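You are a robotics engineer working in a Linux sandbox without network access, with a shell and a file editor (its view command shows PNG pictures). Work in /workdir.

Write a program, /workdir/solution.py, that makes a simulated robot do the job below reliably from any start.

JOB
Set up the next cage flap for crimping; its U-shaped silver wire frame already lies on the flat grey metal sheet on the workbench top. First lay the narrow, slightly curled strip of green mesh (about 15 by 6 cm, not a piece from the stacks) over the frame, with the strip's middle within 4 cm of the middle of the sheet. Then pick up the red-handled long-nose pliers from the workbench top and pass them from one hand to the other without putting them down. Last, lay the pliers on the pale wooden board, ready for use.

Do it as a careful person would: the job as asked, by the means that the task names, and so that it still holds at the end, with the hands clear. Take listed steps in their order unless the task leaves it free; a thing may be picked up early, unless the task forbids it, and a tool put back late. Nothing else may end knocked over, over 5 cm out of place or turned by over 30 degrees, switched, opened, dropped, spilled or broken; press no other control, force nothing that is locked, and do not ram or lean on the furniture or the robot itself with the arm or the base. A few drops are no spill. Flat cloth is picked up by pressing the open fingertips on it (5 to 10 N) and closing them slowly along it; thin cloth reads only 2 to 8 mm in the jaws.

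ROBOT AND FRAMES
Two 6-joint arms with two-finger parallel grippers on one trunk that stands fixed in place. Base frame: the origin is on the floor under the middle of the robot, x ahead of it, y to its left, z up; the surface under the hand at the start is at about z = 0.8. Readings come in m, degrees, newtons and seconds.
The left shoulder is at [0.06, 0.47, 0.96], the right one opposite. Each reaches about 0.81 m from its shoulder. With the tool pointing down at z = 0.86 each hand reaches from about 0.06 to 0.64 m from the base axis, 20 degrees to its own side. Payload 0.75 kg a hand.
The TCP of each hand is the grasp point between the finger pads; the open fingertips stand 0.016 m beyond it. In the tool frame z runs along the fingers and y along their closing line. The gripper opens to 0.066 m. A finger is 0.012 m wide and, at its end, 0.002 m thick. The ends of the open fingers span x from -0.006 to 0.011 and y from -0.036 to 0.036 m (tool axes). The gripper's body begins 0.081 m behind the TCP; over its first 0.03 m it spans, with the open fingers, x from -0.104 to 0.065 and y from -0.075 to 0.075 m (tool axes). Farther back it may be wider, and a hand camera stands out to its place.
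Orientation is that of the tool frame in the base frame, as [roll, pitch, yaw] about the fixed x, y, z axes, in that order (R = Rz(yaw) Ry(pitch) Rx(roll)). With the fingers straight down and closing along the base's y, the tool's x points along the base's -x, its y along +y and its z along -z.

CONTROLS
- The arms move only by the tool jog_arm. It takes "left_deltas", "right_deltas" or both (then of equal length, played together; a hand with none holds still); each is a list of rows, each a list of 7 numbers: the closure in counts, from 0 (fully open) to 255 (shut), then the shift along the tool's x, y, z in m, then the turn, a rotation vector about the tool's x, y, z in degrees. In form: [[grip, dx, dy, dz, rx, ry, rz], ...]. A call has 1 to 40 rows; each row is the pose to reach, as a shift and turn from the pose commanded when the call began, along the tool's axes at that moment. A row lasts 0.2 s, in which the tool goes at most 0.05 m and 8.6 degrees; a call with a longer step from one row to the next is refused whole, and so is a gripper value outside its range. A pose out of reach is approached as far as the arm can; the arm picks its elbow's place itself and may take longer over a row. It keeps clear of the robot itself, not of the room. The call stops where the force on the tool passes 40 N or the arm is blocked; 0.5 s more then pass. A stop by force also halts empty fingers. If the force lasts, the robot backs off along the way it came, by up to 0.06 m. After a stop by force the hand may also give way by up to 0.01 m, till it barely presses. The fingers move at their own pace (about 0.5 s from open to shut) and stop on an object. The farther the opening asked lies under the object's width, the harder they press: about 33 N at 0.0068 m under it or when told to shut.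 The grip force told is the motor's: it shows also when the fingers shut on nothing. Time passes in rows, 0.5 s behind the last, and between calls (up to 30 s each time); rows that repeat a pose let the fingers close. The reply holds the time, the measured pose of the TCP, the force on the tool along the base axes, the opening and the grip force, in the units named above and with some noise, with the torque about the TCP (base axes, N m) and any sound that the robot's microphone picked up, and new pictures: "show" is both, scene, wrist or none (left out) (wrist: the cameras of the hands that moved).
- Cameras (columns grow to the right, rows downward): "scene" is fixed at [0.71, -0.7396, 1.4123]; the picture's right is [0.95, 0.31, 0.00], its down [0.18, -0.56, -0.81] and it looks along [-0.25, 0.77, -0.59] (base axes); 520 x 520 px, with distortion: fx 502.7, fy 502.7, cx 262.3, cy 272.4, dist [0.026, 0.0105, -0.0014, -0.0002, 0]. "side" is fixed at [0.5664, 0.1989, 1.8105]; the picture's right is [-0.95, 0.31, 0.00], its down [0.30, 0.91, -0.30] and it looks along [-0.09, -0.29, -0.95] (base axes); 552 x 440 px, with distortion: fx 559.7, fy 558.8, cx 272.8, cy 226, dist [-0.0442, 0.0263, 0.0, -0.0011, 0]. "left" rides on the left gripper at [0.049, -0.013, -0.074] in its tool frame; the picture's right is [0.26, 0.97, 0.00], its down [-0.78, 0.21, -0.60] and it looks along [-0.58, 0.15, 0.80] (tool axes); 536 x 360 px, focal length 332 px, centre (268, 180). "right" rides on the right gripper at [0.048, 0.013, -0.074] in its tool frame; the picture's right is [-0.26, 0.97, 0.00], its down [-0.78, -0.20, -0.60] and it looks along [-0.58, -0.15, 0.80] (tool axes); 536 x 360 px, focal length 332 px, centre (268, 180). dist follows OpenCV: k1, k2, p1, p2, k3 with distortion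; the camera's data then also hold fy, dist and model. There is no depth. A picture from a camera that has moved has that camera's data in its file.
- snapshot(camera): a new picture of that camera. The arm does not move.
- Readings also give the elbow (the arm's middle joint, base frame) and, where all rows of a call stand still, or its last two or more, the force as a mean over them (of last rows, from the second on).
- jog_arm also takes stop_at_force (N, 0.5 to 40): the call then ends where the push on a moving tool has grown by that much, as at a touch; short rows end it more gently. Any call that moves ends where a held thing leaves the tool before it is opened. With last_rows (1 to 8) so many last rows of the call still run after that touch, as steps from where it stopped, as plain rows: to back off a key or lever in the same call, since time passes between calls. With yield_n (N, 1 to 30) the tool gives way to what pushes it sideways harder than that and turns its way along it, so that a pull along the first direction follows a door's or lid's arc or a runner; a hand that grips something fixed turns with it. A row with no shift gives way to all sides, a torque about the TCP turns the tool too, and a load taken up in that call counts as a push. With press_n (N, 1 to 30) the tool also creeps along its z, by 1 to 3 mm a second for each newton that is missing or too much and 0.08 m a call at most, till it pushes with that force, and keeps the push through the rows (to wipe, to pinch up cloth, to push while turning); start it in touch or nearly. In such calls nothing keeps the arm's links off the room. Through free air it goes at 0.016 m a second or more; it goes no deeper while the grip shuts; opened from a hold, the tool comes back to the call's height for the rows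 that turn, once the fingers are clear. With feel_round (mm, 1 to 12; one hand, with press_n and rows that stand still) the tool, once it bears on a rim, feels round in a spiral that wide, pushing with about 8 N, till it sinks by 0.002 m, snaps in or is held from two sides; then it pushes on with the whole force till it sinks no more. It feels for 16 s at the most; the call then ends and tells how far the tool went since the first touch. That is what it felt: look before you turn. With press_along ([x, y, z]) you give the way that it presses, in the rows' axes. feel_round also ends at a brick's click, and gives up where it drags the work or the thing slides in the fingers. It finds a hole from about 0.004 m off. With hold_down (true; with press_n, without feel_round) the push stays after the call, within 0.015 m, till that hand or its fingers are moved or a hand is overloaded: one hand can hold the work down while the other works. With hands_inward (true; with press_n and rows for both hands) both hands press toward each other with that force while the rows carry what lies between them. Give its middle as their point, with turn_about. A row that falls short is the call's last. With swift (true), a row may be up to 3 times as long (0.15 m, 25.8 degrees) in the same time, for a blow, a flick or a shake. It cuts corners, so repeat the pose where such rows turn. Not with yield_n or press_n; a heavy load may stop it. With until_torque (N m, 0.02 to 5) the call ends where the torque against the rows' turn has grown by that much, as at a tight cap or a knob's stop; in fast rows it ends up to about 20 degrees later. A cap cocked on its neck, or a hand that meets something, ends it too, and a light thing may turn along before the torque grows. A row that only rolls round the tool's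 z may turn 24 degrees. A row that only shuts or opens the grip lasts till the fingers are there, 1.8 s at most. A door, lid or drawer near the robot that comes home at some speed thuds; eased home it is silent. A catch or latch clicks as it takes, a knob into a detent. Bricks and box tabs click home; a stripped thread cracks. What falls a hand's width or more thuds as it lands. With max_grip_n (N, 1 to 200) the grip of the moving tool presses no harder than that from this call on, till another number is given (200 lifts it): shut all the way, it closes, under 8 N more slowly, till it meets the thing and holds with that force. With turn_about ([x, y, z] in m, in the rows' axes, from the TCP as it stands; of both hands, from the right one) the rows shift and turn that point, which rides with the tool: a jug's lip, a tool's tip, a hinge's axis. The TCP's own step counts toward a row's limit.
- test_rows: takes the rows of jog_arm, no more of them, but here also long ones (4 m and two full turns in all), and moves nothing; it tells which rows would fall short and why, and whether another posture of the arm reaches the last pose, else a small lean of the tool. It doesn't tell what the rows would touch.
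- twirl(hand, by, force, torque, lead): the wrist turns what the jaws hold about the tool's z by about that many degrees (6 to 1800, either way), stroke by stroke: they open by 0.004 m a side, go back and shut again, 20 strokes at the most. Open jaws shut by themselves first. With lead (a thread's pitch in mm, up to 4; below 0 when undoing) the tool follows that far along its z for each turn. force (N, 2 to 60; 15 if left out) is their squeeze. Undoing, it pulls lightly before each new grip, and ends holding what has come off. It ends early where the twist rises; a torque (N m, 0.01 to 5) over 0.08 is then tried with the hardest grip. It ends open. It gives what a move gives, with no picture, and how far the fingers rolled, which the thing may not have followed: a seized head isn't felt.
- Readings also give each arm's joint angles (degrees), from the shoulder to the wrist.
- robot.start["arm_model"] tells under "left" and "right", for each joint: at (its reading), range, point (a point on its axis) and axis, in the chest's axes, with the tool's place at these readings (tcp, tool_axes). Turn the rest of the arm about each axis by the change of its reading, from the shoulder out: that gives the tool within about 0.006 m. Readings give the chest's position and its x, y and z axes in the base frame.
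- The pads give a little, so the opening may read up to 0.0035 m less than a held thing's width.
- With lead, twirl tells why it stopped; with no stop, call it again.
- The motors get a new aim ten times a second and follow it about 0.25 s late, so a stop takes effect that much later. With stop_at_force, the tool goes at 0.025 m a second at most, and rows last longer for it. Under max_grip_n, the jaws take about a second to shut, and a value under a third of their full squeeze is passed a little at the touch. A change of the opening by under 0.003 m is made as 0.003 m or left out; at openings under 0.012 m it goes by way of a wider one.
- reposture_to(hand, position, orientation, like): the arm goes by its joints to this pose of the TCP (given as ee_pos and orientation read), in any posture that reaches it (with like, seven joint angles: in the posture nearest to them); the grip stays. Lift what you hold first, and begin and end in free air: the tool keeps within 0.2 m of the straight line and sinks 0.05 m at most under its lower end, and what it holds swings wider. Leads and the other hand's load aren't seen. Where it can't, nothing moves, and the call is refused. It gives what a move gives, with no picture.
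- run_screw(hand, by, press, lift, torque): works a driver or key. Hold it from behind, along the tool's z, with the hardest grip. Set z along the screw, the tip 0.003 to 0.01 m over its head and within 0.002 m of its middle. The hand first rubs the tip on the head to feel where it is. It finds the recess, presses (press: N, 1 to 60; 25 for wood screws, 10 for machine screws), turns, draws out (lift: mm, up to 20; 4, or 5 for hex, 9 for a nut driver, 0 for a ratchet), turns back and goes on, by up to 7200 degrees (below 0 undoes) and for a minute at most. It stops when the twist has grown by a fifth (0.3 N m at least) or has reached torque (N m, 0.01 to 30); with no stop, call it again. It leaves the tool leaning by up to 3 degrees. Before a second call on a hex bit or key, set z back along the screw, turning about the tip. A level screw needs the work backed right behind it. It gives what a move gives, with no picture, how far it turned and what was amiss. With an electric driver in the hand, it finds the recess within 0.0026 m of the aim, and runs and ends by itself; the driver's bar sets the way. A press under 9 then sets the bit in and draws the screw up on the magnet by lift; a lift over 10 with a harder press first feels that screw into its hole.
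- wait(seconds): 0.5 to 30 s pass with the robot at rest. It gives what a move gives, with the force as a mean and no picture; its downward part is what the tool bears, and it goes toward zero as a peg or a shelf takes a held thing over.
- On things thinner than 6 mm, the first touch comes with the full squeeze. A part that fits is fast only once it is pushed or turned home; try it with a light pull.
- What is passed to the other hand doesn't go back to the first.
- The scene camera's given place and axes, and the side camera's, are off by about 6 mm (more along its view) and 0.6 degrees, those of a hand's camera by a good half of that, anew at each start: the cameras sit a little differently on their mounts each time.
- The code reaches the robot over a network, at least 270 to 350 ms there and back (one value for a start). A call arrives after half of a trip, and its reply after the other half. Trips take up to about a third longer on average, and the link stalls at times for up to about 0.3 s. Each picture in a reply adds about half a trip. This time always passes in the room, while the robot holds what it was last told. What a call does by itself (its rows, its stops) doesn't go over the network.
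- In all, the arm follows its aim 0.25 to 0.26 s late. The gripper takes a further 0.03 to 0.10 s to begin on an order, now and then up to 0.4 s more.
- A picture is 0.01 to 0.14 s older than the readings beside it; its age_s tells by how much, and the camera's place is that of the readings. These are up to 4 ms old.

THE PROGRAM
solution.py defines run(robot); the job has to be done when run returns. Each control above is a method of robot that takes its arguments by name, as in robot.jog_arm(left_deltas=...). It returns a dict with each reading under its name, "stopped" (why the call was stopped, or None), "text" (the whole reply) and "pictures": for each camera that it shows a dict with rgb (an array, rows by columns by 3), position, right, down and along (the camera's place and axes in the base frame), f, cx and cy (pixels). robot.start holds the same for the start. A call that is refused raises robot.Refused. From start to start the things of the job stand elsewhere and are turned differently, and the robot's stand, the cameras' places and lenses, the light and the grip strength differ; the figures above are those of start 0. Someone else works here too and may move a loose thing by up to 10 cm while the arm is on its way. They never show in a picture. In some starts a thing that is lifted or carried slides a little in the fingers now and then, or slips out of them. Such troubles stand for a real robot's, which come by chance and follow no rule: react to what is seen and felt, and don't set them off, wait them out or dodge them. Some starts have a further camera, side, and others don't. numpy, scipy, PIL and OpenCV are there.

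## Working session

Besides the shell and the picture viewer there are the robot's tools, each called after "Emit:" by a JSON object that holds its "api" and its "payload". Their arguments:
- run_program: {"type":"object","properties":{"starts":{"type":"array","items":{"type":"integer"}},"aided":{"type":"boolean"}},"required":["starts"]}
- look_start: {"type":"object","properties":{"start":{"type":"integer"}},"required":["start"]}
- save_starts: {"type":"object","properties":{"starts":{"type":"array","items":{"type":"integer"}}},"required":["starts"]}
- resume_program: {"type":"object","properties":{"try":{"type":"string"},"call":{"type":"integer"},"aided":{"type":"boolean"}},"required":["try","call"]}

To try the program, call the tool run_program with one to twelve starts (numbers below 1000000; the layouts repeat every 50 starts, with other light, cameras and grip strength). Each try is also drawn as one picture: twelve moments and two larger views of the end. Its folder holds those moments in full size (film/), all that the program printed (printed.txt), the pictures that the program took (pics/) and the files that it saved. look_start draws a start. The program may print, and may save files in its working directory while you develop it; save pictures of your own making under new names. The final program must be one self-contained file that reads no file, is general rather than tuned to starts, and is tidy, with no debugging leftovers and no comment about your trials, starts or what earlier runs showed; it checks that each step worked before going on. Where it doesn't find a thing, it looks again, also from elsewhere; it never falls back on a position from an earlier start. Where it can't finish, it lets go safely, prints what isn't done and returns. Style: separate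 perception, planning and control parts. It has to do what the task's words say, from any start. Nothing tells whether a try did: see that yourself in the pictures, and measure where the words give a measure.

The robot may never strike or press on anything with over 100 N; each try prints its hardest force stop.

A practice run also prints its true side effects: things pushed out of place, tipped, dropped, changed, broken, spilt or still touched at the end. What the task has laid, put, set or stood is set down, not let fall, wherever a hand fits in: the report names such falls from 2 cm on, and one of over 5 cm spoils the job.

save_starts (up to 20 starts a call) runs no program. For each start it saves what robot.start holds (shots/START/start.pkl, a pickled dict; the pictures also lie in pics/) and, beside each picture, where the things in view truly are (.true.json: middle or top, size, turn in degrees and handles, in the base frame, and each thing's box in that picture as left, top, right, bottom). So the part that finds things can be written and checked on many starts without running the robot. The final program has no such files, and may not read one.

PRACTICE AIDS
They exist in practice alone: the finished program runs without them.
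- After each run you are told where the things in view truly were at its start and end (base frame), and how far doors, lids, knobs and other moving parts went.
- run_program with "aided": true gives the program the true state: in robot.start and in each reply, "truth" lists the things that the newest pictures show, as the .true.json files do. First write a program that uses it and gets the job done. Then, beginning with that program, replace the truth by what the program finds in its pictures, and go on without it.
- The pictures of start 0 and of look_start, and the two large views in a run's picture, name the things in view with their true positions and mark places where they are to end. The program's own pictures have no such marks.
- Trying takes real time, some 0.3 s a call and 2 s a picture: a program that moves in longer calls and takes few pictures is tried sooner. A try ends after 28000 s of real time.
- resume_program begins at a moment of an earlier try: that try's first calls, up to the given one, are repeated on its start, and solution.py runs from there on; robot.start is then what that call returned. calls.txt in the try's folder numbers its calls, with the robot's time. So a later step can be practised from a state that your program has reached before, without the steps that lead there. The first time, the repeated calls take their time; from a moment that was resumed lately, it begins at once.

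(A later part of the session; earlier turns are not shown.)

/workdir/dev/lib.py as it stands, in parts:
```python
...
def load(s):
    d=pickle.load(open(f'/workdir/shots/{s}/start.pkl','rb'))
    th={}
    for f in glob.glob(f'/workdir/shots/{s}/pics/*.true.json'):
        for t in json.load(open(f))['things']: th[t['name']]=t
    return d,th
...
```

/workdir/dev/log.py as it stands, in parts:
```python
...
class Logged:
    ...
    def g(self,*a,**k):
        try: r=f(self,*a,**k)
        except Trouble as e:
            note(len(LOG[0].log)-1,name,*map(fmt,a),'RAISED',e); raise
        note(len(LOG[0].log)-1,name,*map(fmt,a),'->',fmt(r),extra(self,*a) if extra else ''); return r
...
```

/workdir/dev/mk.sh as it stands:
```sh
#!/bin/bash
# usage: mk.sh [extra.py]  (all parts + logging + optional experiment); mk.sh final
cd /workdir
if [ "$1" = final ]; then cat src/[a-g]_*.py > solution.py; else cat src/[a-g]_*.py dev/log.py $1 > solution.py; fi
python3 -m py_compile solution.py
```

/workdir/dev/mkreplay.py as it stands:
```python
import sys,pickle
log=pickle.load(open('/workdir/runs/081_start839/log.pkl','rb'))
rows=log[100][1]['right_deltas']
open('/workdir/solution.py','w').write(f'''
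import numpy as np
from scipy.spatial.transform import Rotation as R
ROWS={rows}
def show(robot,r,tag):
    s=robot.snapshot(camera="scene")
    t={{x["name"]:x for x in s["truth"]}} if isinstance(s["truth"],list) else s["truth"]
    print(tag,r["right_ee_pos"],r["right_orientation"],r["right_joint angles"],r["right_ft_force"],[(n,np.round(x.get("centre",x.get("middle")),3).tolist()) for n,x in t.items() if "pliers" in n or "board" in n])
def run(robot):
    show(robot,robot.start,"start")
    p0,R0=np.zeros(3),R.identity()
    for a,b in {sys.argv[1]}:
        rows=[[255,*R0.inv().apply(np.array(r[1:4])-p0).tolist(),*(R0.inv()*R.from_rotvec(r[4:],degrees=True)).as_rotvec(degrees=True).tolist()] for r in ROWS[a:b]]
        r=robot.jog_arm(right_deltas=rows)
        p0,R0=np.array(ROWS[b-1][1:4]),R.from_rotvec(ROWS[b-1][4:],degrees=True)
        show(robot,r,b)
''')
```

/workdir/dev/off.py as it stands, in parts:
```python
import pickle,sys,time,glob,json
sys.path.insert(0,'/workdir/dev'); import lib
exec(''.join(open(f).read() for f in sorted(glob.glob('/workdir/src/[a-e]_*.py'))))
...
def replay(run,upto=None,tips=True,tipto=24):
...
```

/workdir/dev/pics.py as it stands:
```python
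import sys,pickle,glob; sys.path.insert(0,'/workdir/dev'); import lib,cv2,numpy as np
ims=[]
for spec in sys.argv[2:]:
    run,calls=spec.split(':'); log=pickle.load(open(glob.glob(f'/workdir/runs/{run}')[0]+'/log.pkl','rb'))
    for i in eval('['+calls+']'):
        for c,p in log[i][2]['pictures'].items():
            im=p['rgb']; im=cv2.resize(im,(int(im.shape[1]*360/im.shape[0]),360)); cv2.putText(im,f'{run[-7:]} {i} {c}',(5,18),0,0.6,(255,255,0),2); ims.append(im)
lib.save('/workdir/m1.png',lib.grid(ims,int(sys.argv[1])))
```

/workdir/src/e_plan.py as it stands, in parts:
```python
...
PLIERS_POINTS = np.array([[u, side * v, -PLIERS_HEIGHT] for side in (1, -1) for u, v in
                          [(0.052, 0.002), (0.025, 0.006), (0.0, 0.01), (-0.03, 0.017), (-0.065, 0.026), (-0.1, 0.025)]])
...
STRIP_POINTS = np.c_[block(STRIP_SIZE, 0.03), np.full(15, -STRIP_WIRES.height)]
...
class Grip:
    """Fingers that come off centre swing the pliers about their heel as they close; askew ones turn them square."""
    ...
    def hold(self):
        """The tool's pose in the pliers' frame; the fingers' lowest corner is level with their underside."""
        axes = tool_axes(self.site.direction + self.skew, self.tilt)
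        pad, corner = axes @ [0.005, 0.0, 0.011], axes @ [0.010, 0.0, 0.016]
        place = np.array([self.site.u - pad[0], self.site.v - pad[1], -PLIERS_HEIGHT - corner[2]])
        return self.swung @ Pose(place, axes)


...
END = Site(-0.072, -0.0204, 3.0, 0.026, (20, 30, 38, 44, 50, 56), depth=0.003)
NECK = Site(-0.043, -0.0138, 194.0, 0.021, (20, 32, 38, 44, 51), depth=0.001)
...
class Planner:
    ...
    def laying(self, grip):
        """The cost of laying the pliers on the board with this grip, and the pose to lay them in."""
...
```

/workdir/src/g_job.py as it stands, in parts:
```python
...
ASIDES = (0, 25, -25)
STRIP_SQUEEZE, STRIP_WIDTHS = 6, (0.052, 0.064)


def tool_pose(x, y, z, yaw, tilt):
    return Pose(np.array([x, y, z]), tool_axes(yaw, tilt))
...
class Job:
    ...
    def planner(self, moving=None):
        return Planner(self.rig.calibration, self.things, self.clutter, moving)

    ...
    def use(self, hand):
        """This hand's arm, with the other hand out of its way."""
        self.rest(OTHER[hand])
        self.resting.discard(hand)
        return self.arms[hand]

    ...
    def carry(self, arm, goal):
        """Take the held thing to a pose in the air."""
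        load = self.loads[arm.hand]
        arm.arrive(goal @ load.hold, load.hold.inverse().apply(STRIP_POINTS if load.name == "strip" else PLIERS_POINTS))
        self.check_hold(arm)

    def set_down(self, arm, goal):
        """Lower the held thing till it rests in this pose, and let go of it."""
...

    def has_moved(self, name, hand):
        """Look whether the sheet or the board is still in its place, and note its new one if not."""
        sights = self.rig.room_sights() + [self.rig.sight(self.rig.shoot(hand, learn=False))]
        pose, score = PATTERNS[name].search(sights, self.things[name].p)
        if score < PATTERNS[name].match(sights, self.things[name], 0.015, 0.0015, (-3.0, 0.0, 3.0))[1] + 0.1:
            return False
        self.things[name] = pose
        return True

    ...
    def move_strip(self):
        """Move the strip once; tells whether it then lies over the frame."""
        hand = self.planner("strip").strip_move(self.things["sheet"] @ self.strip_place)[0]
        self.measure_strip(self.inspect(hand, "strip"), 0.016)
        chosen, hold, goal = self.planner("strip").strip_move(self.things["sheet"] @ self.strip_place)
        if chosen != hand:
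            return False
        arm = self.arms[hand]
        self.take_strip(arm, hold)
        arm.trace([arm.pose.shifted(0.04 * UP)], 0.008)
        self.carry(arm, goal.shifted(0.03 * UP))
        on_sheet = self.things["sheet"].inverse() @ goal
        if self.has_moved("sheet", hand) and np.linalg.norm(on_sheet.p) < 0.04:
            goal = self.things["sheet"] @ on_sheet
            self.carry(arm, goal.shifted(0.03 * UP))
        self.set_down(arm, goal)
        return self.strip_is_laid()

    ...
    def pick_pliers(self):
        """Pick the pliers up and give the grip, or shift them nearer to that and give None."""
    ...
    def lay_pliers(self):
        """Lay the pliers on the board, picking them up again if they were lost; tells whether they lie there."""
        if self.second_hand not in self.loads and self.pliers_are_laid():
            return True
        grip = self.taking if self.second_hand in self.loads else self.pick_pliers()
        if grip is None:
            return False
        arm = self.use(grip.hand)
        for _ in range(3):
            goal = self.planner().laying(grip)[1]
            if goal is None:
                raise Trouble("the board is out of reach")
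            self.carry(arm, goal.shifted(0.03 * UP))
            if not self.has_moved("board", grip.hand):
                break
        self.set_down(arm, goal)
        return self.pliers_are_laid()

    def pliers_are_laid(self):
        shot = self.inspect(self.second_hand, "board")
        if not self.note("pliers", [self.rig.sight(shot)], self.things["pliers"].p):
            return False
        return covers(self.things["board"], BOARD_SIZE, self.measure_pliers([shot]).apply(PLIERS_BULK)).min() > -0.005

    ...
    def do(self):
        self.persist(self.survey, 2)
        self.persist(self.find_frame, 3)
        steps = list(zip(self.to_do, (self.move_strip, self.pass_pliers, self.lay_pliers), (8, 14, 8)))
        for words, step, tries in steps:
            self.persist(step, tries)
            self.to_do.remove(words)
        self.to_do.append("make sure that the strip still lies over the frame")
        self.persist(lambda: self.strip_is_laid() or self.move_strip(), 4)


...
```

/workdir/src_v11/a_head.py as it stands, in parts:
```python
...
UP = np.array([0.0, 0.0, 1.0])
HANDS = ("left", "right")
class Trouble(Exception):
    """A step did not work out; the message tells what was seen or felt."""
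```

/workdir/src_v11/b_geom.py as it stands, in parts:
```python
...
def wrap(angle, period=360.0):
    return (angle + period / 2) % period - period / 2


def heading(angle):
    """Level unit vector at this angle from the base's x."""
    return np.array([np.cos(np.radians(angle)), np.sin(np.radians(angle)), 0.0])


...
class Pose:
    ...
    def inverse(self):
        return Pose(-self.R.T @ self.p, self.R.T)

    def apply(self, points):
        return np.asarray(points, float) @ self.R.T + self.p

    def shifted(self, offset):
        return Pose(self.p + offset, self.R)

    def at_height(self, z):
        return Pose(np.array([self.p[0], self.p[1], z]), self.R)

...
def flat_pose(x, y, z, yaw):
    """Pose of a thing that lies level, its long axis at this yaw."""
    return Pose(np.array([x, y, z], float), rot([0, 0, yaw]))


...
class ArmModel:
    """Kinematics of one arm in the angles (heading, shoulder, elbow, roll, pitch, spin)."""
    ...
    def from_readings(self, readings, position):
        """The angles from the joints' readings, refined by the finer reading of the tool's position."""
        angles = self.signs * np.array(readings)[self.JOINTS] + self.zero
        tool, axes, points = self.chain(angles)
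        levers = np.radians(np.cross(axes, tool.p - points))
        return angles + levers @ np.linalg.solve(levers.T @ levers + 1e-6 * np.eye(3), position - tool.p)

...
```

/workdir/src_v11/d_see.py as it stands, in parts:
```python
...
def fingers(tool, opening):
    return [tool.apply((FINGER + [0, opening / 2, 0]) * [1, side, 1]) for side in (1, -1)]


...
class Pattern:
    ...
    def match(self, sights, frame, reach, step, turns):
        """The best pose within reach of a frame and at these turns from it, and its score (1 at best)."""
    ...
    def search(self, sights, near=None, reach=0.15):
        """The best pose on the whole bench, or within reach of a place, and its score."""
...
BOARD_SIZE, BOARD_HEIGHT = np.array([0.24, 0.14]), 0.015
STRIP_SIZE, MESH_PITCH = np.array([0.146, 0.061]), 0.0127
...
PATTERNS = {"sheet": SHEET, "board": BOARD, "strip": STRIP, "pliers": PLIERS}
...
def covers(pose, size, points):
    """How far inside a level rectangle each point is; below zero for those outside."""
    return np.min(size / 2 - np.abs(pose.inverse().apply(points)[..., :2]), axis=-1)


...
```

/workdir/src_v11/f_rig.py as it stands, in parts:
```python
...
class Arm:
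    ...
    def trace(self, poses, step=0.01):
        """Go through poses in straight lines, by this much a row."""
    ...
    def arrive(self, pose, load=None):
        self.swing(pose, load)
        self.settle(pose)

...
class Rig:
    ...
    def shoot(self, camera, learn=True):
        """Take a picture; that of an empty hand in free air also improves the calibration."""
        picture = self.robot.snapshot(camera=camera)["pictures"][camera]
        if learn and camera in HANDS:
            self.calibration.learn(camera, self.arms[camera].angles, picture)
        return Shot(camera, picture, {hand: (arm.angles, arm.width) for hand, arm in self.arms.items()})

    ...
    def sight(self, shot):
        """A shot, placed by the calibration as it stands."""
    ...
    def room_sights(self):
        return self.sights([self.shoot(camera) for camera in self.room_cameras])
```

View /workdir/m1.png

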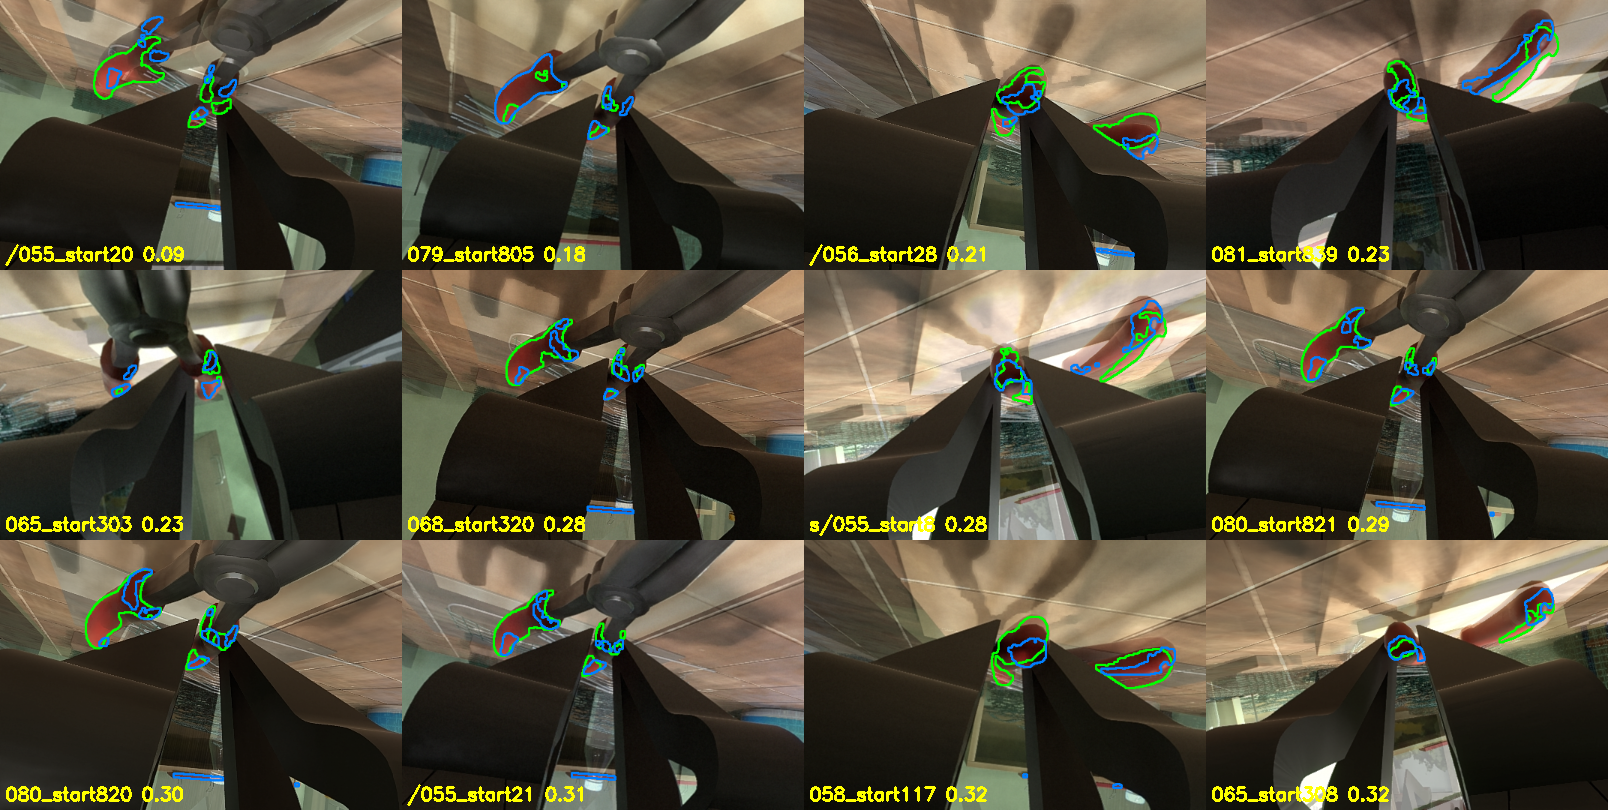

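```bash
cd /workdir; sed -i 's/    s=robot.snapshot(camera="scene")/    import cv2; cv2.imwrite(f"hand_{{tag}}.png",robot.snapshot(camera="right")["pictures"]["right"]["rgb"][...,::-1]); s=robot.snapshot(camera="scene")/' dev/mkreplay.py; python3 dev/mkreplay.py "[(0,6),(6,10),(10,11),(11,12),(12,13),(13,14),(14,17)]"; python3 -m py_compile solution.py
```

```text
(no output)
```

Emit:
{"api": "resume_program", "payload": {"try": "081_start839", "call": 99, "aided": true}}

```text
start 839: the program ran to its end; ended at 252 s after 23 calls; force stops 0; side effects: nose pliers is still touched; picture: runs/083_start839/film.png
truly, at the start (base frame, m): curled fifteen by six centimetre mesh panel middle [0.493, -0.065, 0.807], turned -35.0 degrees; zinc sheet middle [0.41, -0.23, 0.801], turned -90.0 degrees; long-nose pliers middle [0.673, 0.001, 0.807], turned -38.0 degrees; cage base board middle [0.329, 0.274, 0.807], turned 70.0 degrees; wire frame middle [0.451, -0.209, 0.803], turned -90.0 degrees; bottle cap middle [0.589, -0.431, 0.995], turned -70.0 degrees; water bottle middle [0.589, -0.431, 0.899], turned -70.0 degrees
truly, at the end (base frame, m): curled fifteen by six centimetre mesh panel middle [0.404, -0.219, 0.81], turned 179.0 degrees; zinc sheet middle [0.41, -0.23, 0.801], turned -90.0 degrees; long-nose pliers middle [0.369, 0.153, 0.84], turned 79.0 degrees; cage base board middle [0.329, 0.274, 0.807], turned 70.0 degrees; long-nose pliers handle middle [0.341, 0.137, 0.843], turned to 0.6 degrees (shut 0.0, open 30.0); wire frame middle [0.451, -0.209, 0.803], turned -90.0 degrees; spike stand middle [0.726, 0.133, 0.867], turned -90.0 degrees; finished mesh flap middle [0.594, 0.293, 0.812], turned 136.0 degrees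; finished mesh flap middle [0.592, 0.295, 0.808], turned 137.0 degrees; finished mesh flap middle [0.59, 0.299, 0.815], turned 135.0 degrees; finished mesh flap middle [0.598, 0.294, 0.822], turned 138.0 degrees; finished mesh flap middle [0.591, 0.298, 0.802], turned 131.0 degrees; finished mesh flap middle [0.601, 0.296, 0.825], turned 137.0 degrees; finished mesh flap middle [0.593, 0.299, 0.805], turned 133.0 degrees; finished mesh flap middle [0.597, 0.302, 0.829], turned 138.0 degrees; mesh square middle [0.741, 0.133, 0.848], turned -90.0 degrees
truly, parts that move: long-nose pliers handle turns from 0 (shut) to 30 (open) degrees: 0.6 at the start, 0.6 to 0.6 on the way, 0.6 at the end; row of wire tips turns from 0 (shut) to 120 (open) degrees: -0 at the start, -0 to -0 on the way, -0 at the end; row of wire tips turns from 0 (shut) to 120 (open) degrees: -0 at the start, -0 to -0 on the way, -0 at the end; row of wire tips turns from 0 (shut) to 120 (open) degrees: -0 at the start, -0 to -0 on the way, -0 at the end; row of wire tips turns from 0 (shut) to 120 (open) degrees: -0 at the start, -0 to -0 on the way, -0 at the end; row of wire tips turns from 0 (shut) to 120 (open) degrees: -0 at the start, -0 to -0 on the way, -0 at the end; row of wire tips turns from 0 (shut) to 120 (open) degrees: -0 at the start, -0 to -0 on the way, -0 at the end; row of wire tips turns from 0 (shut) to 120 (open) degrees: -0 at the start, -0 to -0 on the way, -0 at the end
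start [0.4088, -0.0808, 0.8726] [-175.7, 49.5, -99.3] [38.1, 24.1, 0.0, 109.7, 84.1, 27.4, -113.1] [-3.8, -3.6, 2.4] [('long-nose pliers', [0.405, -0.022, 0.858]), ('cage base board', [0.329, 0.274, 0.807]), ('long-nose pliers handle', [0.377, -0.036, 0.856])]
6 [0.4052, -0.0379, 0.8694] [-179.5, 48.5, -99.8] [41.8, 28.8, 0.0, 101.1, 74.3, 28.4, -99.9] [-12.2, -10.9, 2.1] [('long-nose pliers', [0.399, 0.02, 0.854]), ('cage base board', [0.329, 0.274, 0.807]), ('long-nose pliers handle', [0.371, 0.005, 0.853])]
10 [0.3979, 0.0102, 0.8653] [177.1, 47.1, -100.6] [46.2, 34.4, 0.0, 90.8, 63.6, 29.7, -84.9] [-12.3, -12.4, 1.9] [('long-nose pliers', [0.39, 0.067, 0.847]), ('cage base board', [0.329, 0.274, 0.807]), ('long-nose pliers handle', [0.363, 0.051, 0.848])]
11 [0.3951, 0.023, 0.8646] [176.5, 46.4, -100.7] [47.5, 35.8, 0.0, 87.9, 60.0, 29.9, -80.2] [-12.8, -13.3, 2.1] [('long-nose pliers', [0.387, 0.08, 0.846]), ('cage base board', [0.329, 0.274, 0.807]), ('long-nose pliers handle', [0.36, 0.063, 0.848])]
12 [0.392, 0.0366, 0.863] [176.0, 45.6, -100.9] [48.8, 37.5, 0.0, 84.6, 55.9, 30.4, -74.8] [-12.3, -13.7, 2.9] [('long-nose pliers', [0.384, 0.093, 0.844]), ('cage base board', [0.329, 0.274, 0.807]), ('long-nose pliers handle', [0.357, 0.076, 0.846])]
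13 [0.3889, 0.0479, 0.8622] [175.5, 45.2, -101.5] [50.0, 38.7, 0.0, 82.1, 53.2, 30.5, -70.7] [-13.3, -15.1, 1.8] [('long-nose pliers', [0.381, 0.104, 0.842]), ('cage base board', [0.329, 0.274, 0.807]), ('long-nose pliers handle', [0.354, 0.088, 0.844])]
14 [0.385, 0.0596, 0.8609] [175.3, 44.8, -101.5] [51.2, 40.1, 0.0, 79.6, 50.4, 30.7, -66.9] [-13.6, -15.4, 0.3] [('long-nose pliers', [0.378, 0.116, 0.841]), ('cage base board', [0.329, 0.274, 0.807]), ('long-nose pliers handle', [0.351, 0.099, 0.843])]
17 [0.3741, 0.098, 0.8608] [174.8, 43.4, -102.7] [55.0, 44.8, 0.0, 70.0, 40.1, 32.2, -52.7] [-13.6, -19.4, 1.2] [('long-nose pliers', [0.369, 0.153, 0.84]), ('cage base board', [0.329, 0.274, 0.807]), ('long-nose pliers handle', [0.341, 0.137, 0.842])]
```

```bash
cd /workdir; dev/mk.sh; grep -n "board\|set_down\|pliers_are\|Trying\|overlap" runs/079_start805/notes.txt | cut -c1-170; cat runs/079_start805/printed.txt; grep -n "board\|set_down\|pliers_are\|Trying" runs/068_start314/notes.txt | cut -c1-170; python3 dev/pics.py 3 079_start805:87,88,89,91,92,93,97,98,99
```

```text
13:27 search [14] None -> <(0.293,0.148,0.815 y82 t0) 0.8481> board_cue
37:48 set_down r (0.406,-0.222,0.817 y0 t0) -> None 
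44:53 search [1] . -> <(0.293,0.150,0.815 y84 t0) 0.6876> board_cue
59:66 overlap 0.89
72:83 overlap 0.89
76:89 search [3] . -> <(0.248,0.154,0.815 y90 t0) 0.5796> board_cue
77:89 has_moved board left -> True 
79:93 search [3] . -> <(0.278,0.203,0.815 y6 t0) 0.4451> board_cue
80:93 has_moved board left -> True 
83:99 search [3] . -> <(0.293,0.146,0.815 y80 t0) 0.5174> board_cue
84:99 has_moved board left -> True 
88:104 set_down l (0.254,0.201,0.822 y-174 t0) -> None 
90:106 search [1] . -> <(0.293,0.151,0.815 y82 t0) 0.6141> board_cue
93:106 pliers_are_laid -> False 
95:108 search [1] . -> <(0.293,0.149,0.815 y82 t0) 0.6087> board_cue
98:108 pliers_are_laid -> False 
112:120 overlap 0.64
114:125 search [3] . -> <(0.243,0.154,0.815 y87 t0) 0.5254> board_cue
115:125 has_moved board left -> False 
119:130 set_down l (0.296,0.173,0.822 y82 t0) -> None 
121:132 search [1] . -> <(0.291,0.149,0.815 y84 t0) 0.6047> board_cue
124:132 pliers_are_laid -> True 
Done: the strip lies over the frame, and the pliers changed hands and lie on the board.
13:27 search [14] None -> <(0.326,0.222,0.815 y73 t0) 0.8843> board_cue
39:47 set_down r (0.404,-0.173,0.817 y0 t0) RAISED the right hand was stopped: stopped in row 1 (right hand): the held thing left the tool; the commanded pose is now the 
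60:70 set_down r (0.404,-0.173,0.817 y0 t0) -> None 
67:75 search [1] . -> <(0.325,0.224,0.815 y73 t0) 0.706> board_cue
120:131 search [3] . -> <(0.369,0.169,0.815 y70 t0) 0.5563> board_cue
121:131 has_moved board left -> True 
124:136 search [3] . -> <(0.367,0.168,0.815 y73 t0) 0.5569> board_cue
125:136 has_moved board left -> False 
129:141 set_down l (0.361,0.146,0.822 y-110 t0) -> None 
131:143 search [1] . -> <(0.378,0.173,0.815 y73 t0) 0.6192> board_cue
134:143 pliers_are_laid -> True 
```

View /workdir/m1.png

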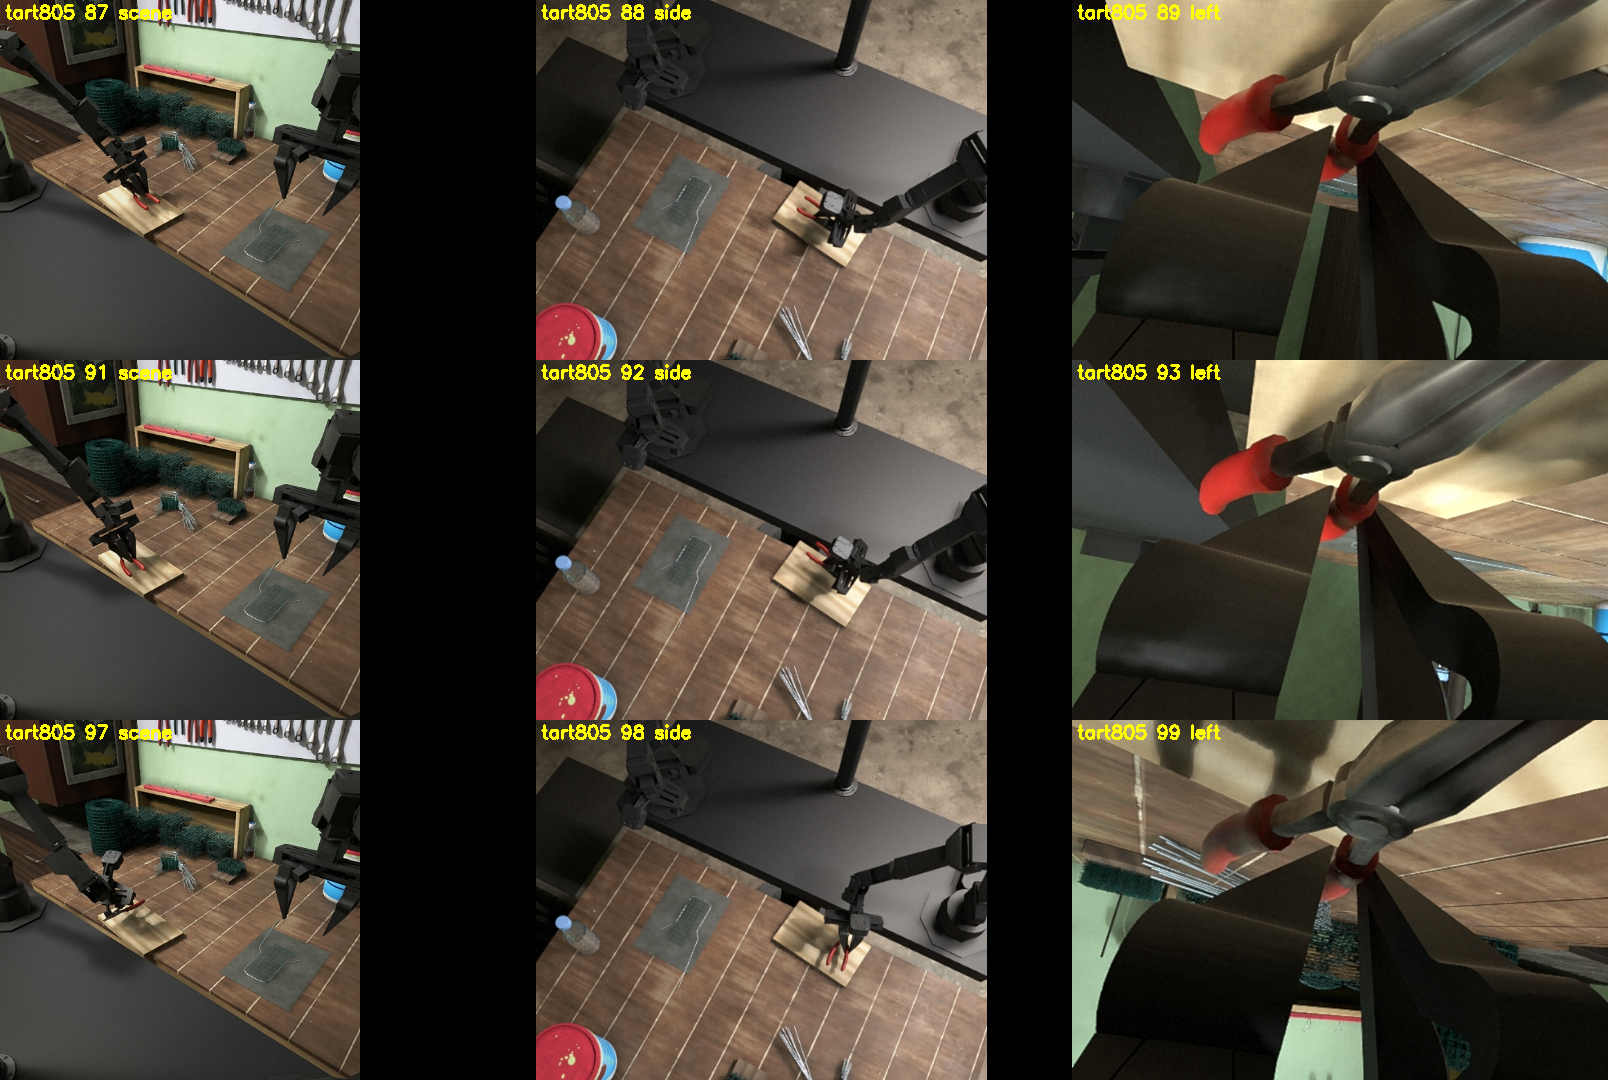

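```bash
cd /workdir; cat > dev/an61.py <<'E'
import sys; sys.path.insert(0,'/workdir/dev')
from off import *
import re,os
res=[]
rng=np.random.default_rng(0)
for d in sorted(glob.glob('/workdir/runs/0[6-8]*')):
    if not os.path.exists(d+'/notes.txt'): continue
    notes=open(d+'/notes.txt').read().split('\n')
    known={};cases=[]
    for l in notes:
        m=re.match(r'(\d+) search \[(\d+)\] \S+ -> <\((.*?),(.*?),(.*?) y(\S+) t0\) (\S+)> (sheet|board)_cue',l)
        if m and m[2]=='1' or m and int(m[2])>5: known[m[8]]=flat_pose(float(m[3]),float(m[4]),float(m[5]),float(m[6]))
        m=re.match(r'(\d+) has_moved (\w+) (\w+)',l)
        if m and m[2] not in [c[1] for c in cases]: cases.append((int(m[1]),m[2],m[3],known[m[2]]))
    if not any(c[1]=='board' for c in cases) or int(d.split('/')[-1][:3]) in (75,76,77,78): continue
    log,C,V,th=replay(d.split('/')[-1],upto=30)
    for i,name,hand,pose in cases:
        S=[v for v in V if i-2<=v.i<=i and (v.i==i or v.cam not in HANDS)]
        P=PATTERNS[name]; row=[d[-12:],name,hand,len(S)]
        for sights in (S,S[:-1]):
            p,s=P.search(sights,pose.p); k=P.match(sights,pose,0.015,0.0015,(-3.,0.,3.))[1]
            a=rng.uniform(0,360); fake=flat_pose(*(pose.p+0.06*heading(a)),pose.yaw)
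            kf=P.match(sights,fake,0.015,0.0015,(-3.,0.,3.))[1]
            row+=[s,k,kf,np.linalg.norm((p.p-pose.p)[:2])*1e3,wrap(p.yaw-pose.yaw,180)]
        res.append(row)
pickle.dump(res,open('/tmp/moved.pkl','wb'))
E
time timeout 570 python3 dev/an61.py
```

```text
real	4m6.364s
user	4m0.041s
sys	0m11.119s
```

```bash
cd /workdir; python3 - <<'E'
import pickle,numpy as np
res=pickle.load(open('/tmp/moved.pkl','rb'))
for name in ('sheet','board'):
    R=[r for r in res if r[1]==name]; A=np.array([r[4:] for r in R]); print(name,len(R))
    for tag,B in (('with hand',A[:,:5]),('room only',A[:,5:])):
        print(' ',tag,'score',np.percentile(B[:,0],[0,10,50]).round(2),'gain unmoved',np.percentile(B[:,0]-B[:,1],[50,90,97,100]).round(2),'gain if moved 6cm',np.percentile(B[:,0]-B[:,2],[0,3,10,50]).round(2),'err',np.percentile(B[:,3],[50,90,97,100]).round(0))
    for r in R:
        if r[4]-r[5]>0.03 or r[9]-r[10]>0.03 or r[12]>20 or r[7]>20: print('    ',r[:4],np.round(r[4:],2).tolist())
E
```

```text
sheet 77
  with hand score [0.44 0.69 0.81] gain unmoved [0.   0.   0.01 0.01] gain if moved 6cm [0.13 0.23 0.3  0.43] err [ 3.  7.  9. 14.]
  room only score [0.32 0.69 0.83] gain unmoved [0.   0.   0.01 0.02] gain if moved 6cm [0.14 0.21 0.28 0.43] err [  4.  11.  17. 121.]
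     ['080_start818', 'sheet', 'right', 3] [0.44, 0.44, 0.29, 0.0, 0.0, 0.32, 0.3, 0.18, 120.98, -53.5]
board 77
  with hand score [0.27 0.47 0.68] gain unmoved [0.   0.01 0.11 0.54] gain if moved 6cm [0.09 0.11 0.18 0.35] err [  5.  10.  59. 185.]
  room only score [0.28 0.55 0.7 ] gain unmoved [0.   0.01 0.01 0.63] gain if moved 6cm [0.1  0.13 0.2  0.37] err [ 5. 11. 37. 65.]
     ['065_start305', 'board', 'left', 3] [0.4, 0.38, 0.18, 34.01, -39.0, 0.47, 0.47, 0.22, 4.32, -3.5]
     ['068_start314', 'board', 'left', 3] [0.68, 0.13, 0.04, 68.79, -2.5, 0.78, 0.15, 0.15, 65.34, -2.5]
     ['079_start805', 'board', 'left', 3] [0.56, 0.42, 0.29, 46.89, 5.0, 0.5, 0.49, 0.23, 45.02, 6.0]
     ['080_start818', 'board', 'left', 3] [0.27, 0.24, -0.03, 184.66, 19.0, 0.28, 0.28, 0.16, 3.28, -0.5]
     ['081_start839', 'board', 'right', 3] [0.71, 0.19, 0.43, 63.95, -0.5, 0.76, 0.24, -0.09, 63.95, -0.5]
```

```bash
cd /workdir; cat > dev/an62.py <<'E'
import sys; sys.path.insert(0,'/workdir/dev')
from off import *
import re,os
P=r'\((\S+?),(\S+?),(\S+?) y(\S+) t\d+\)'
def pose(m,k): return flat_pose(*[float(m[k+j]) for j in range(4)])
out=[]
for d in sorted(glob.glob('/workdir/runs/079*')+glob.glob('/workdir/runs/08[01]*')+glob.glob('/workdir/runs/078*')[:2]):
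    notes=open(d+'/notes.txt').read().split('\n'); log=pickle.load(open(d+'/log.pkl','rb')); st=log[0][2]
    T={}
    for n,l in enumerate(notes):
        m=re.match(r'\d+ search \[(\d+)\] \S+ -> <'+P+r' \S+> (\w+)_cue',l)
        if m and m[1]!='3': T[m[6]]=pose(m,2)
        m=re.match(r'\d+ measure_pliers \S+ -> '+P,l)
        if m: T['pl']=pose(m,1)
        m=re.match(r'(\d+) meeting \[(\w) (\w+) t(\d+)',l)
        if m:
            i=int(m[1]); h={'l':'left','r':'right'}[m[2]]; g=Grip(h,END if m[3]=='END' else NECK,int(m[4]))
            M=ArmModel(st,h); q=lambda r:M.from_readings(r[h+'_joint angles'],r[h+'_ee_pos'])
            a,b=q(log[i-1][2]),q(log[i+1][2])
            pts=np.array([(M.pose(a+(b-a)*s)@g.hold.inverse()).apply(PLIERS_POINTS) for s in np.linspace(0,1,20)])
            out.append((d[-12:],m[2],m[3],round(covers(T['board'],BOARD_SIZE,pts).max()*1e3),round(covers(T['mesh'],STRIP_SIZE,pts).max()*1e3),round(np.linalg.norm(M.pose(a).p-M.pose(b).p)*1e3)))
            break
for o in out: print(o)
E
python3 dev/an62.py
```

```text
('078_start567', 'r', 'NECK', -38, -71, 253)
('078_start667', 'r', 'NECK', -40, -69, 259)
('079_start801', 'r', 'END', -61, -68, 265)
('079_start802', 'r', 'END', -38, -88, 204)
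('079_start803', 'l', 'END', -11, -84, 205)
('079_start804', 'r', 'NECK', -42, -70, 271)
('079_start805', 'r', 'END', -50, -65, 140)
('079_start806', 'l', 'NECK', -14, -84, 166)
('079_start807', 'l', 'NECK', -35, -90, 150)
('079_start810', 'r', 'END', -20, -89, 140)
('079_start812', 'r', 'NECK', -42, -80, 337)
('079_start814', 'r', 'NECK', -37, -73, 145)
('079_start815', 'r', 'NECK', -30, -83, 259)
('079_start816', 'r', 'NECK', 3, -95, 228)
('080_start818', 'r', 'END', -32, -86, 214)
('080_start819', 'r', 'NECK', -27, -87, 255)
('080_start820', 'r', 'END', -26, -64, 216)
('080_start821', 'r', 'END', -31, -44, 71)
('080_start823', 'r', 'NECK', -16, -71, 255)
('080_start824', 'r', 'NECK', -7, -82, 182)
('080_start825', 'r', 'NECK', -35, -77, 204)
('080_start826', 'r', 'END', -20, -129, 109)
('080_start827', 'r', 'NECK', -11, -67, 262)
('080_start828', 'r', 'NECK', -26, -84, 304)
('081_start830', 'r', 'NECK', -23, -59, 358)
('081_start831', 'r', 'NECK', -5, -65, 149)
('081_start832', 'l', 'NECK', -45, -84, 215)
('081_start833', 'r', 'END', -42, -85, 114)
('081_start834', 'r', 'NECK', -51, -72, 209)
('081_start835', 'l', 'NECK', -71, -92, 237)
('081_start837', 'r', 'NECK', -29, -90, 127)
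('081_start838', 'r', 'END', -48, -50, 311)
('081_start839', 'l', 'NECK', -53, -91, 116)
```

```bash
cd /workdir; cp -r src src_v12; python3 - <<'E'
p='src/g_job.py'
s=open(p).read()
def rep(a,b):
    global s
    assert s.count(a)==1,a
    s=s.replace(a,b)
rep("""STRIP_SQUEEZE, STRIP_WIDTHS = 6, (0.052, 0.064)
""","""STRIP_SQUEEZE, STRIP_WIDTHS = 6, (0.052, 0.064)
# How far above their goals things are carried; the pliers' nose must clear the board even if they tip in the fingers.
STRIP_CLEARANCE, PLIERS_CLEARANCE = 0.03 * UP, 0.048 * UP
""")
rep('''        """Take the held thing to a pose in the air."""
        load = self.loads[arm.hand]
        arm.arrive(goal @ load.hold, load.hold.inverse().apply(STRIP_POINTS if load.name == "strip" else PLIERS_POINTS))
''','''        """Take the held thing to a pose in the air, first rising to its height."""
        load = self.loads[arm.hand]
        tool = goal @ load.hold
        if tool.p[2] > arm.pose.p[2] + 0.012:
            arm.trace([arm.pose.at_height(tool.p[2])], 0.008)
        arm.arrive(tool, load.hold.inverse().apply(STRIP_POINTS if load.name == "strip" else PLIERS_POINTS))
''')
rep('''    def has_moved(self, name, hand):''','''    def has_moved(self, name):''')
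rep('''        sights = self.rig.room_sights() + [self.rig.sight(self.rig.shoot(hand, learn=False))]
''','''        sights = self.rig.room_sights()
''')
rep('''        self.carry(arm, goal.shifted(0.03 * UP))
        on_sheet = self.things["sheet"].inverse() @ goal
        if self.has_moved("sheet", hand) and np.linalg.norm(on_sheet.p) < 0.04:
            goal = self.things["sheet"] @ on_sheet
            self.carry(arm, goal.shifted(0.03 * UP))
''','''        self.carry(arm, goal.shifted(STRIP_CLEARANCE))
        on_sheet = self.things["sheet"].inverse() @ goal
        if self.has_moved("sheet") and np.linalg.norm(on_sheet.p) < 0.04:
            goal = self.things["sheet"] @ on_sheet
            self.carry(arm, goal.shifted(STRIP_CLEARANCE))
''')
rep('''        if self.second_hand not in self.loads and self.pliers_are_laid():
            return True
        grip = self.taking if self.second_hand in self.loads else self.pick_pliers()
        if grip is None:
            return False
        arm = self.use(grip.hand)
        for _ in range(3):
            goal = self.planner().laying(grip)[1]
            if goal is None:
                raise Trouble("the board is out of reach")
            self.carry(arm, goal.shifted(0.03 * UP))
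            if not self.has_moved("board", grip.hand):
                break
        self.set_down(arm, goal)
''','''        if self.second_hand not in self.loads:
            if self.pliers_are_laid():
                return True
            self.taking = self.pick_pliers()
            if self.taking is None:
                return False
        arm, goal = self.use(self.second_hand), self.planner().laying(self.taking)[1]
        if goal is None:
            raise Trouble("the board is out of reach")
        self.carry(arm, goal.shifted(PLIERS_CLEARANCE))
        if self.has_moved("board"):
            return False
        self.set_down(arm, goal)
''')
rep("(8, 14, 8)","(8, 14, 10)")
open(p,'w').write(s)
E
dev/mk.sh; for f in runs/08[01]*/notes.txt; do grep -B8 "has_moved board" $f | grep -E "squeeze|swing.*\. ->" | head -2 | cut -c1-90 | tr '\n' '|'; grep "squeeze 200" $f | tail -1; done | head -20
```

```text
92 squeeze 200 -> None w10.1 z878.4|99 swing (0.365,0.247,0.863 y110 t44) . -> None err [-3.5  3.5 -1.7] dz 3.6 0.7 F [12.5, -|92 squeeze 200 -> None w10.1 z878.4
97 squeeze 200 -> None w10.3 z870.7|105 swing (0.335,0.132,0.863 y-178 t44) . -> None err [ 2.4 -0.3  0.8] dz -2.2 0.6 F [1.8,|97 squeeze 200 -> None w10.3 z870.7
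83 squeeze 200 -> None w10.3 z871.1|91 swing (0.404,0.212,0.863 y-166 t44) . -> None err [ 4.1 -0.3 -0.5] dz -2.5 1.0 F [2.1, |83 squeeze 200 -> None w10.3 z871.1
84 squeeze 200 -> None w10.0 z858.6|92 swing (0.387,0.214,0.863 y-166 t44) . -> None err [-1.2 -1.2 -2.3] dz 2.5 0.6 F [9.0, -|84 squeeze 200 -> None w10.0 z858.6
100 squeeze 200 -> None w10.4 z871.5|107 swing (0.292,0.210,0.863 y91 t44) . -> None err [-3.7  2.3 -3.1] dz 4.8 1.4 F [12.5, -|100 squeeze 200 -> None w10.4 z871.5
109 squeeze 200 -> None w10.8 z865.8|116 swing (0.334,0.246,0.863 y87 t44) . -> None err [-2.2  0.8 -2. ] dz 3.0 0.7 F [11.7, -|109 squeeze 200 -> None w10.8 z865.8
77 squeeze 200 -> None w10.3 z868.4|85 swing (0.330,0.079,0.863 y-178 t44) . -> None err [-0.2  1.   0.5] dz -0.2 0.4 F [1.2, |77 squeeze 200 -> None w10.3 z868.4
83 squeeze 200 -> None w10.2 z871.2|90 swing (0.337,0.276,0.863 y110 t44) . -> None err [-2.5 -0.1 -3.1] dz 4.0 0.4 F [11.6, -|83 squeeze 200 -> None w10.2 z871.2
80 squeeze 200 -> None w10.7 z869.6|88 swing (0.381,0.133,0.863 y-178 t44) . -> None err [3.  0.3 1.7] dz -3.3 1.0 F [2.1, -1.|80 squeeze 200 -> None w10.7 z869.6
94 squeeze 200 -> None w10.8 z873.5|102 swing (0.326,0.132,0.863 y-177 t44) . -> None err [1.6 1.9 1.1] dz -1.9 0.6 F [0.7, -3|94 squeeze 200 -> None w10.8 z873.5
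79 squeeze 200 -> None w10.5 z868.5|86 swing (0.326,0.247,0.863 y100 t44) . -> None err [-4.8  1.  -1.4] dz 4.4 0.6 F [12.6, -|79 squeeze 200 -> None w10.5 z868.5
97 squeeze 200 -> None w10.5 z869.5|105 swing (0.329,0.129,0.863 y-178 t44) . -> None err [-0.9 -0.1 -0.6] dz 1.1 1.0 F [6.0, |97 squeeze 200 -> None w10.5 z869.5
76 squeeze 200 -> None w10.3 z872.3|83 swing (0.321,0.146,0.863 y-88 t44) . -> None err [5.4 2.2 3.4] dz -6.2 0.7 F [-12.4, -2|76 squeeze 200 -> None w10.3 z872.3
88 squeeze 200 -> None w10.3 z867.2|95 swing (0.357,0.203,0.863 y102 t44) . -> None err [-6.7  3.  -2.4] dz 6.3 1.1 F [11.2, -|88 squeeze 200 -> None w10.3 z867.2
112 squeeze 200 -> None w10.5 z869.6|119 swing (0.314,0.218,0.863 y77 t44) . -> None err [-0.5  0.3  1.4] dz -0.7 0.4 F [10.1, |112 squeeze 200 -> None w10.5 z869.6
98 squeeze 200 -> None w10.5 z871.5|105 swing (0.305,0.180,0.863 y-116 t44) . -> None err [7.7 1.8 4.1] dz -8.3 1.2 F [-8.7, -|98 squeeze 200 -> None w10.5 z871.5
105 squeeze 200 -> None w10.4 z865.2|112 swing (0.347,0.143,0.863 y95 t44) . -> None err [-3.8  2.6 -3.4] dz 5.1 1.2 F [12.5, -|105 squeeze 200 -> None w10.4 z865.2
94 squeeze 200 -> None w10.4 z868.9|102 swing (0.404,0.211,0.863 y-166 t44) . -> None err [2.5 0.6 1.1] dz -2.5 0.8 F [3.1, -3|94 squeeze 200 -> None w10.4 z868.9
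93 squeeze 200 -> None w10.7 z869.1|100 swing (0.324,0.201,0.863 y-108 t44) . -> None err [ 7.4 -3.2  3.6] dz -7.8 1.1 F [-13.|93 squeeze 200 -> None w10.7 z869.1
```

```bash
cd /workdir; sed -i 's/if tool.p\[2\] > arm.pose.p\[2\] + 0.012:/if tool.p[2] > arm.pose.p[2] + 0.005:/' src/g_job.py; dev/mk.sh; awk 'length>121' src/*.py
```

```text
        for turn, tilt, (farther, point) in itertools.product((0, 25, -25, 50, -50), range(-10, 51, 10), enumerate(seen)):
```

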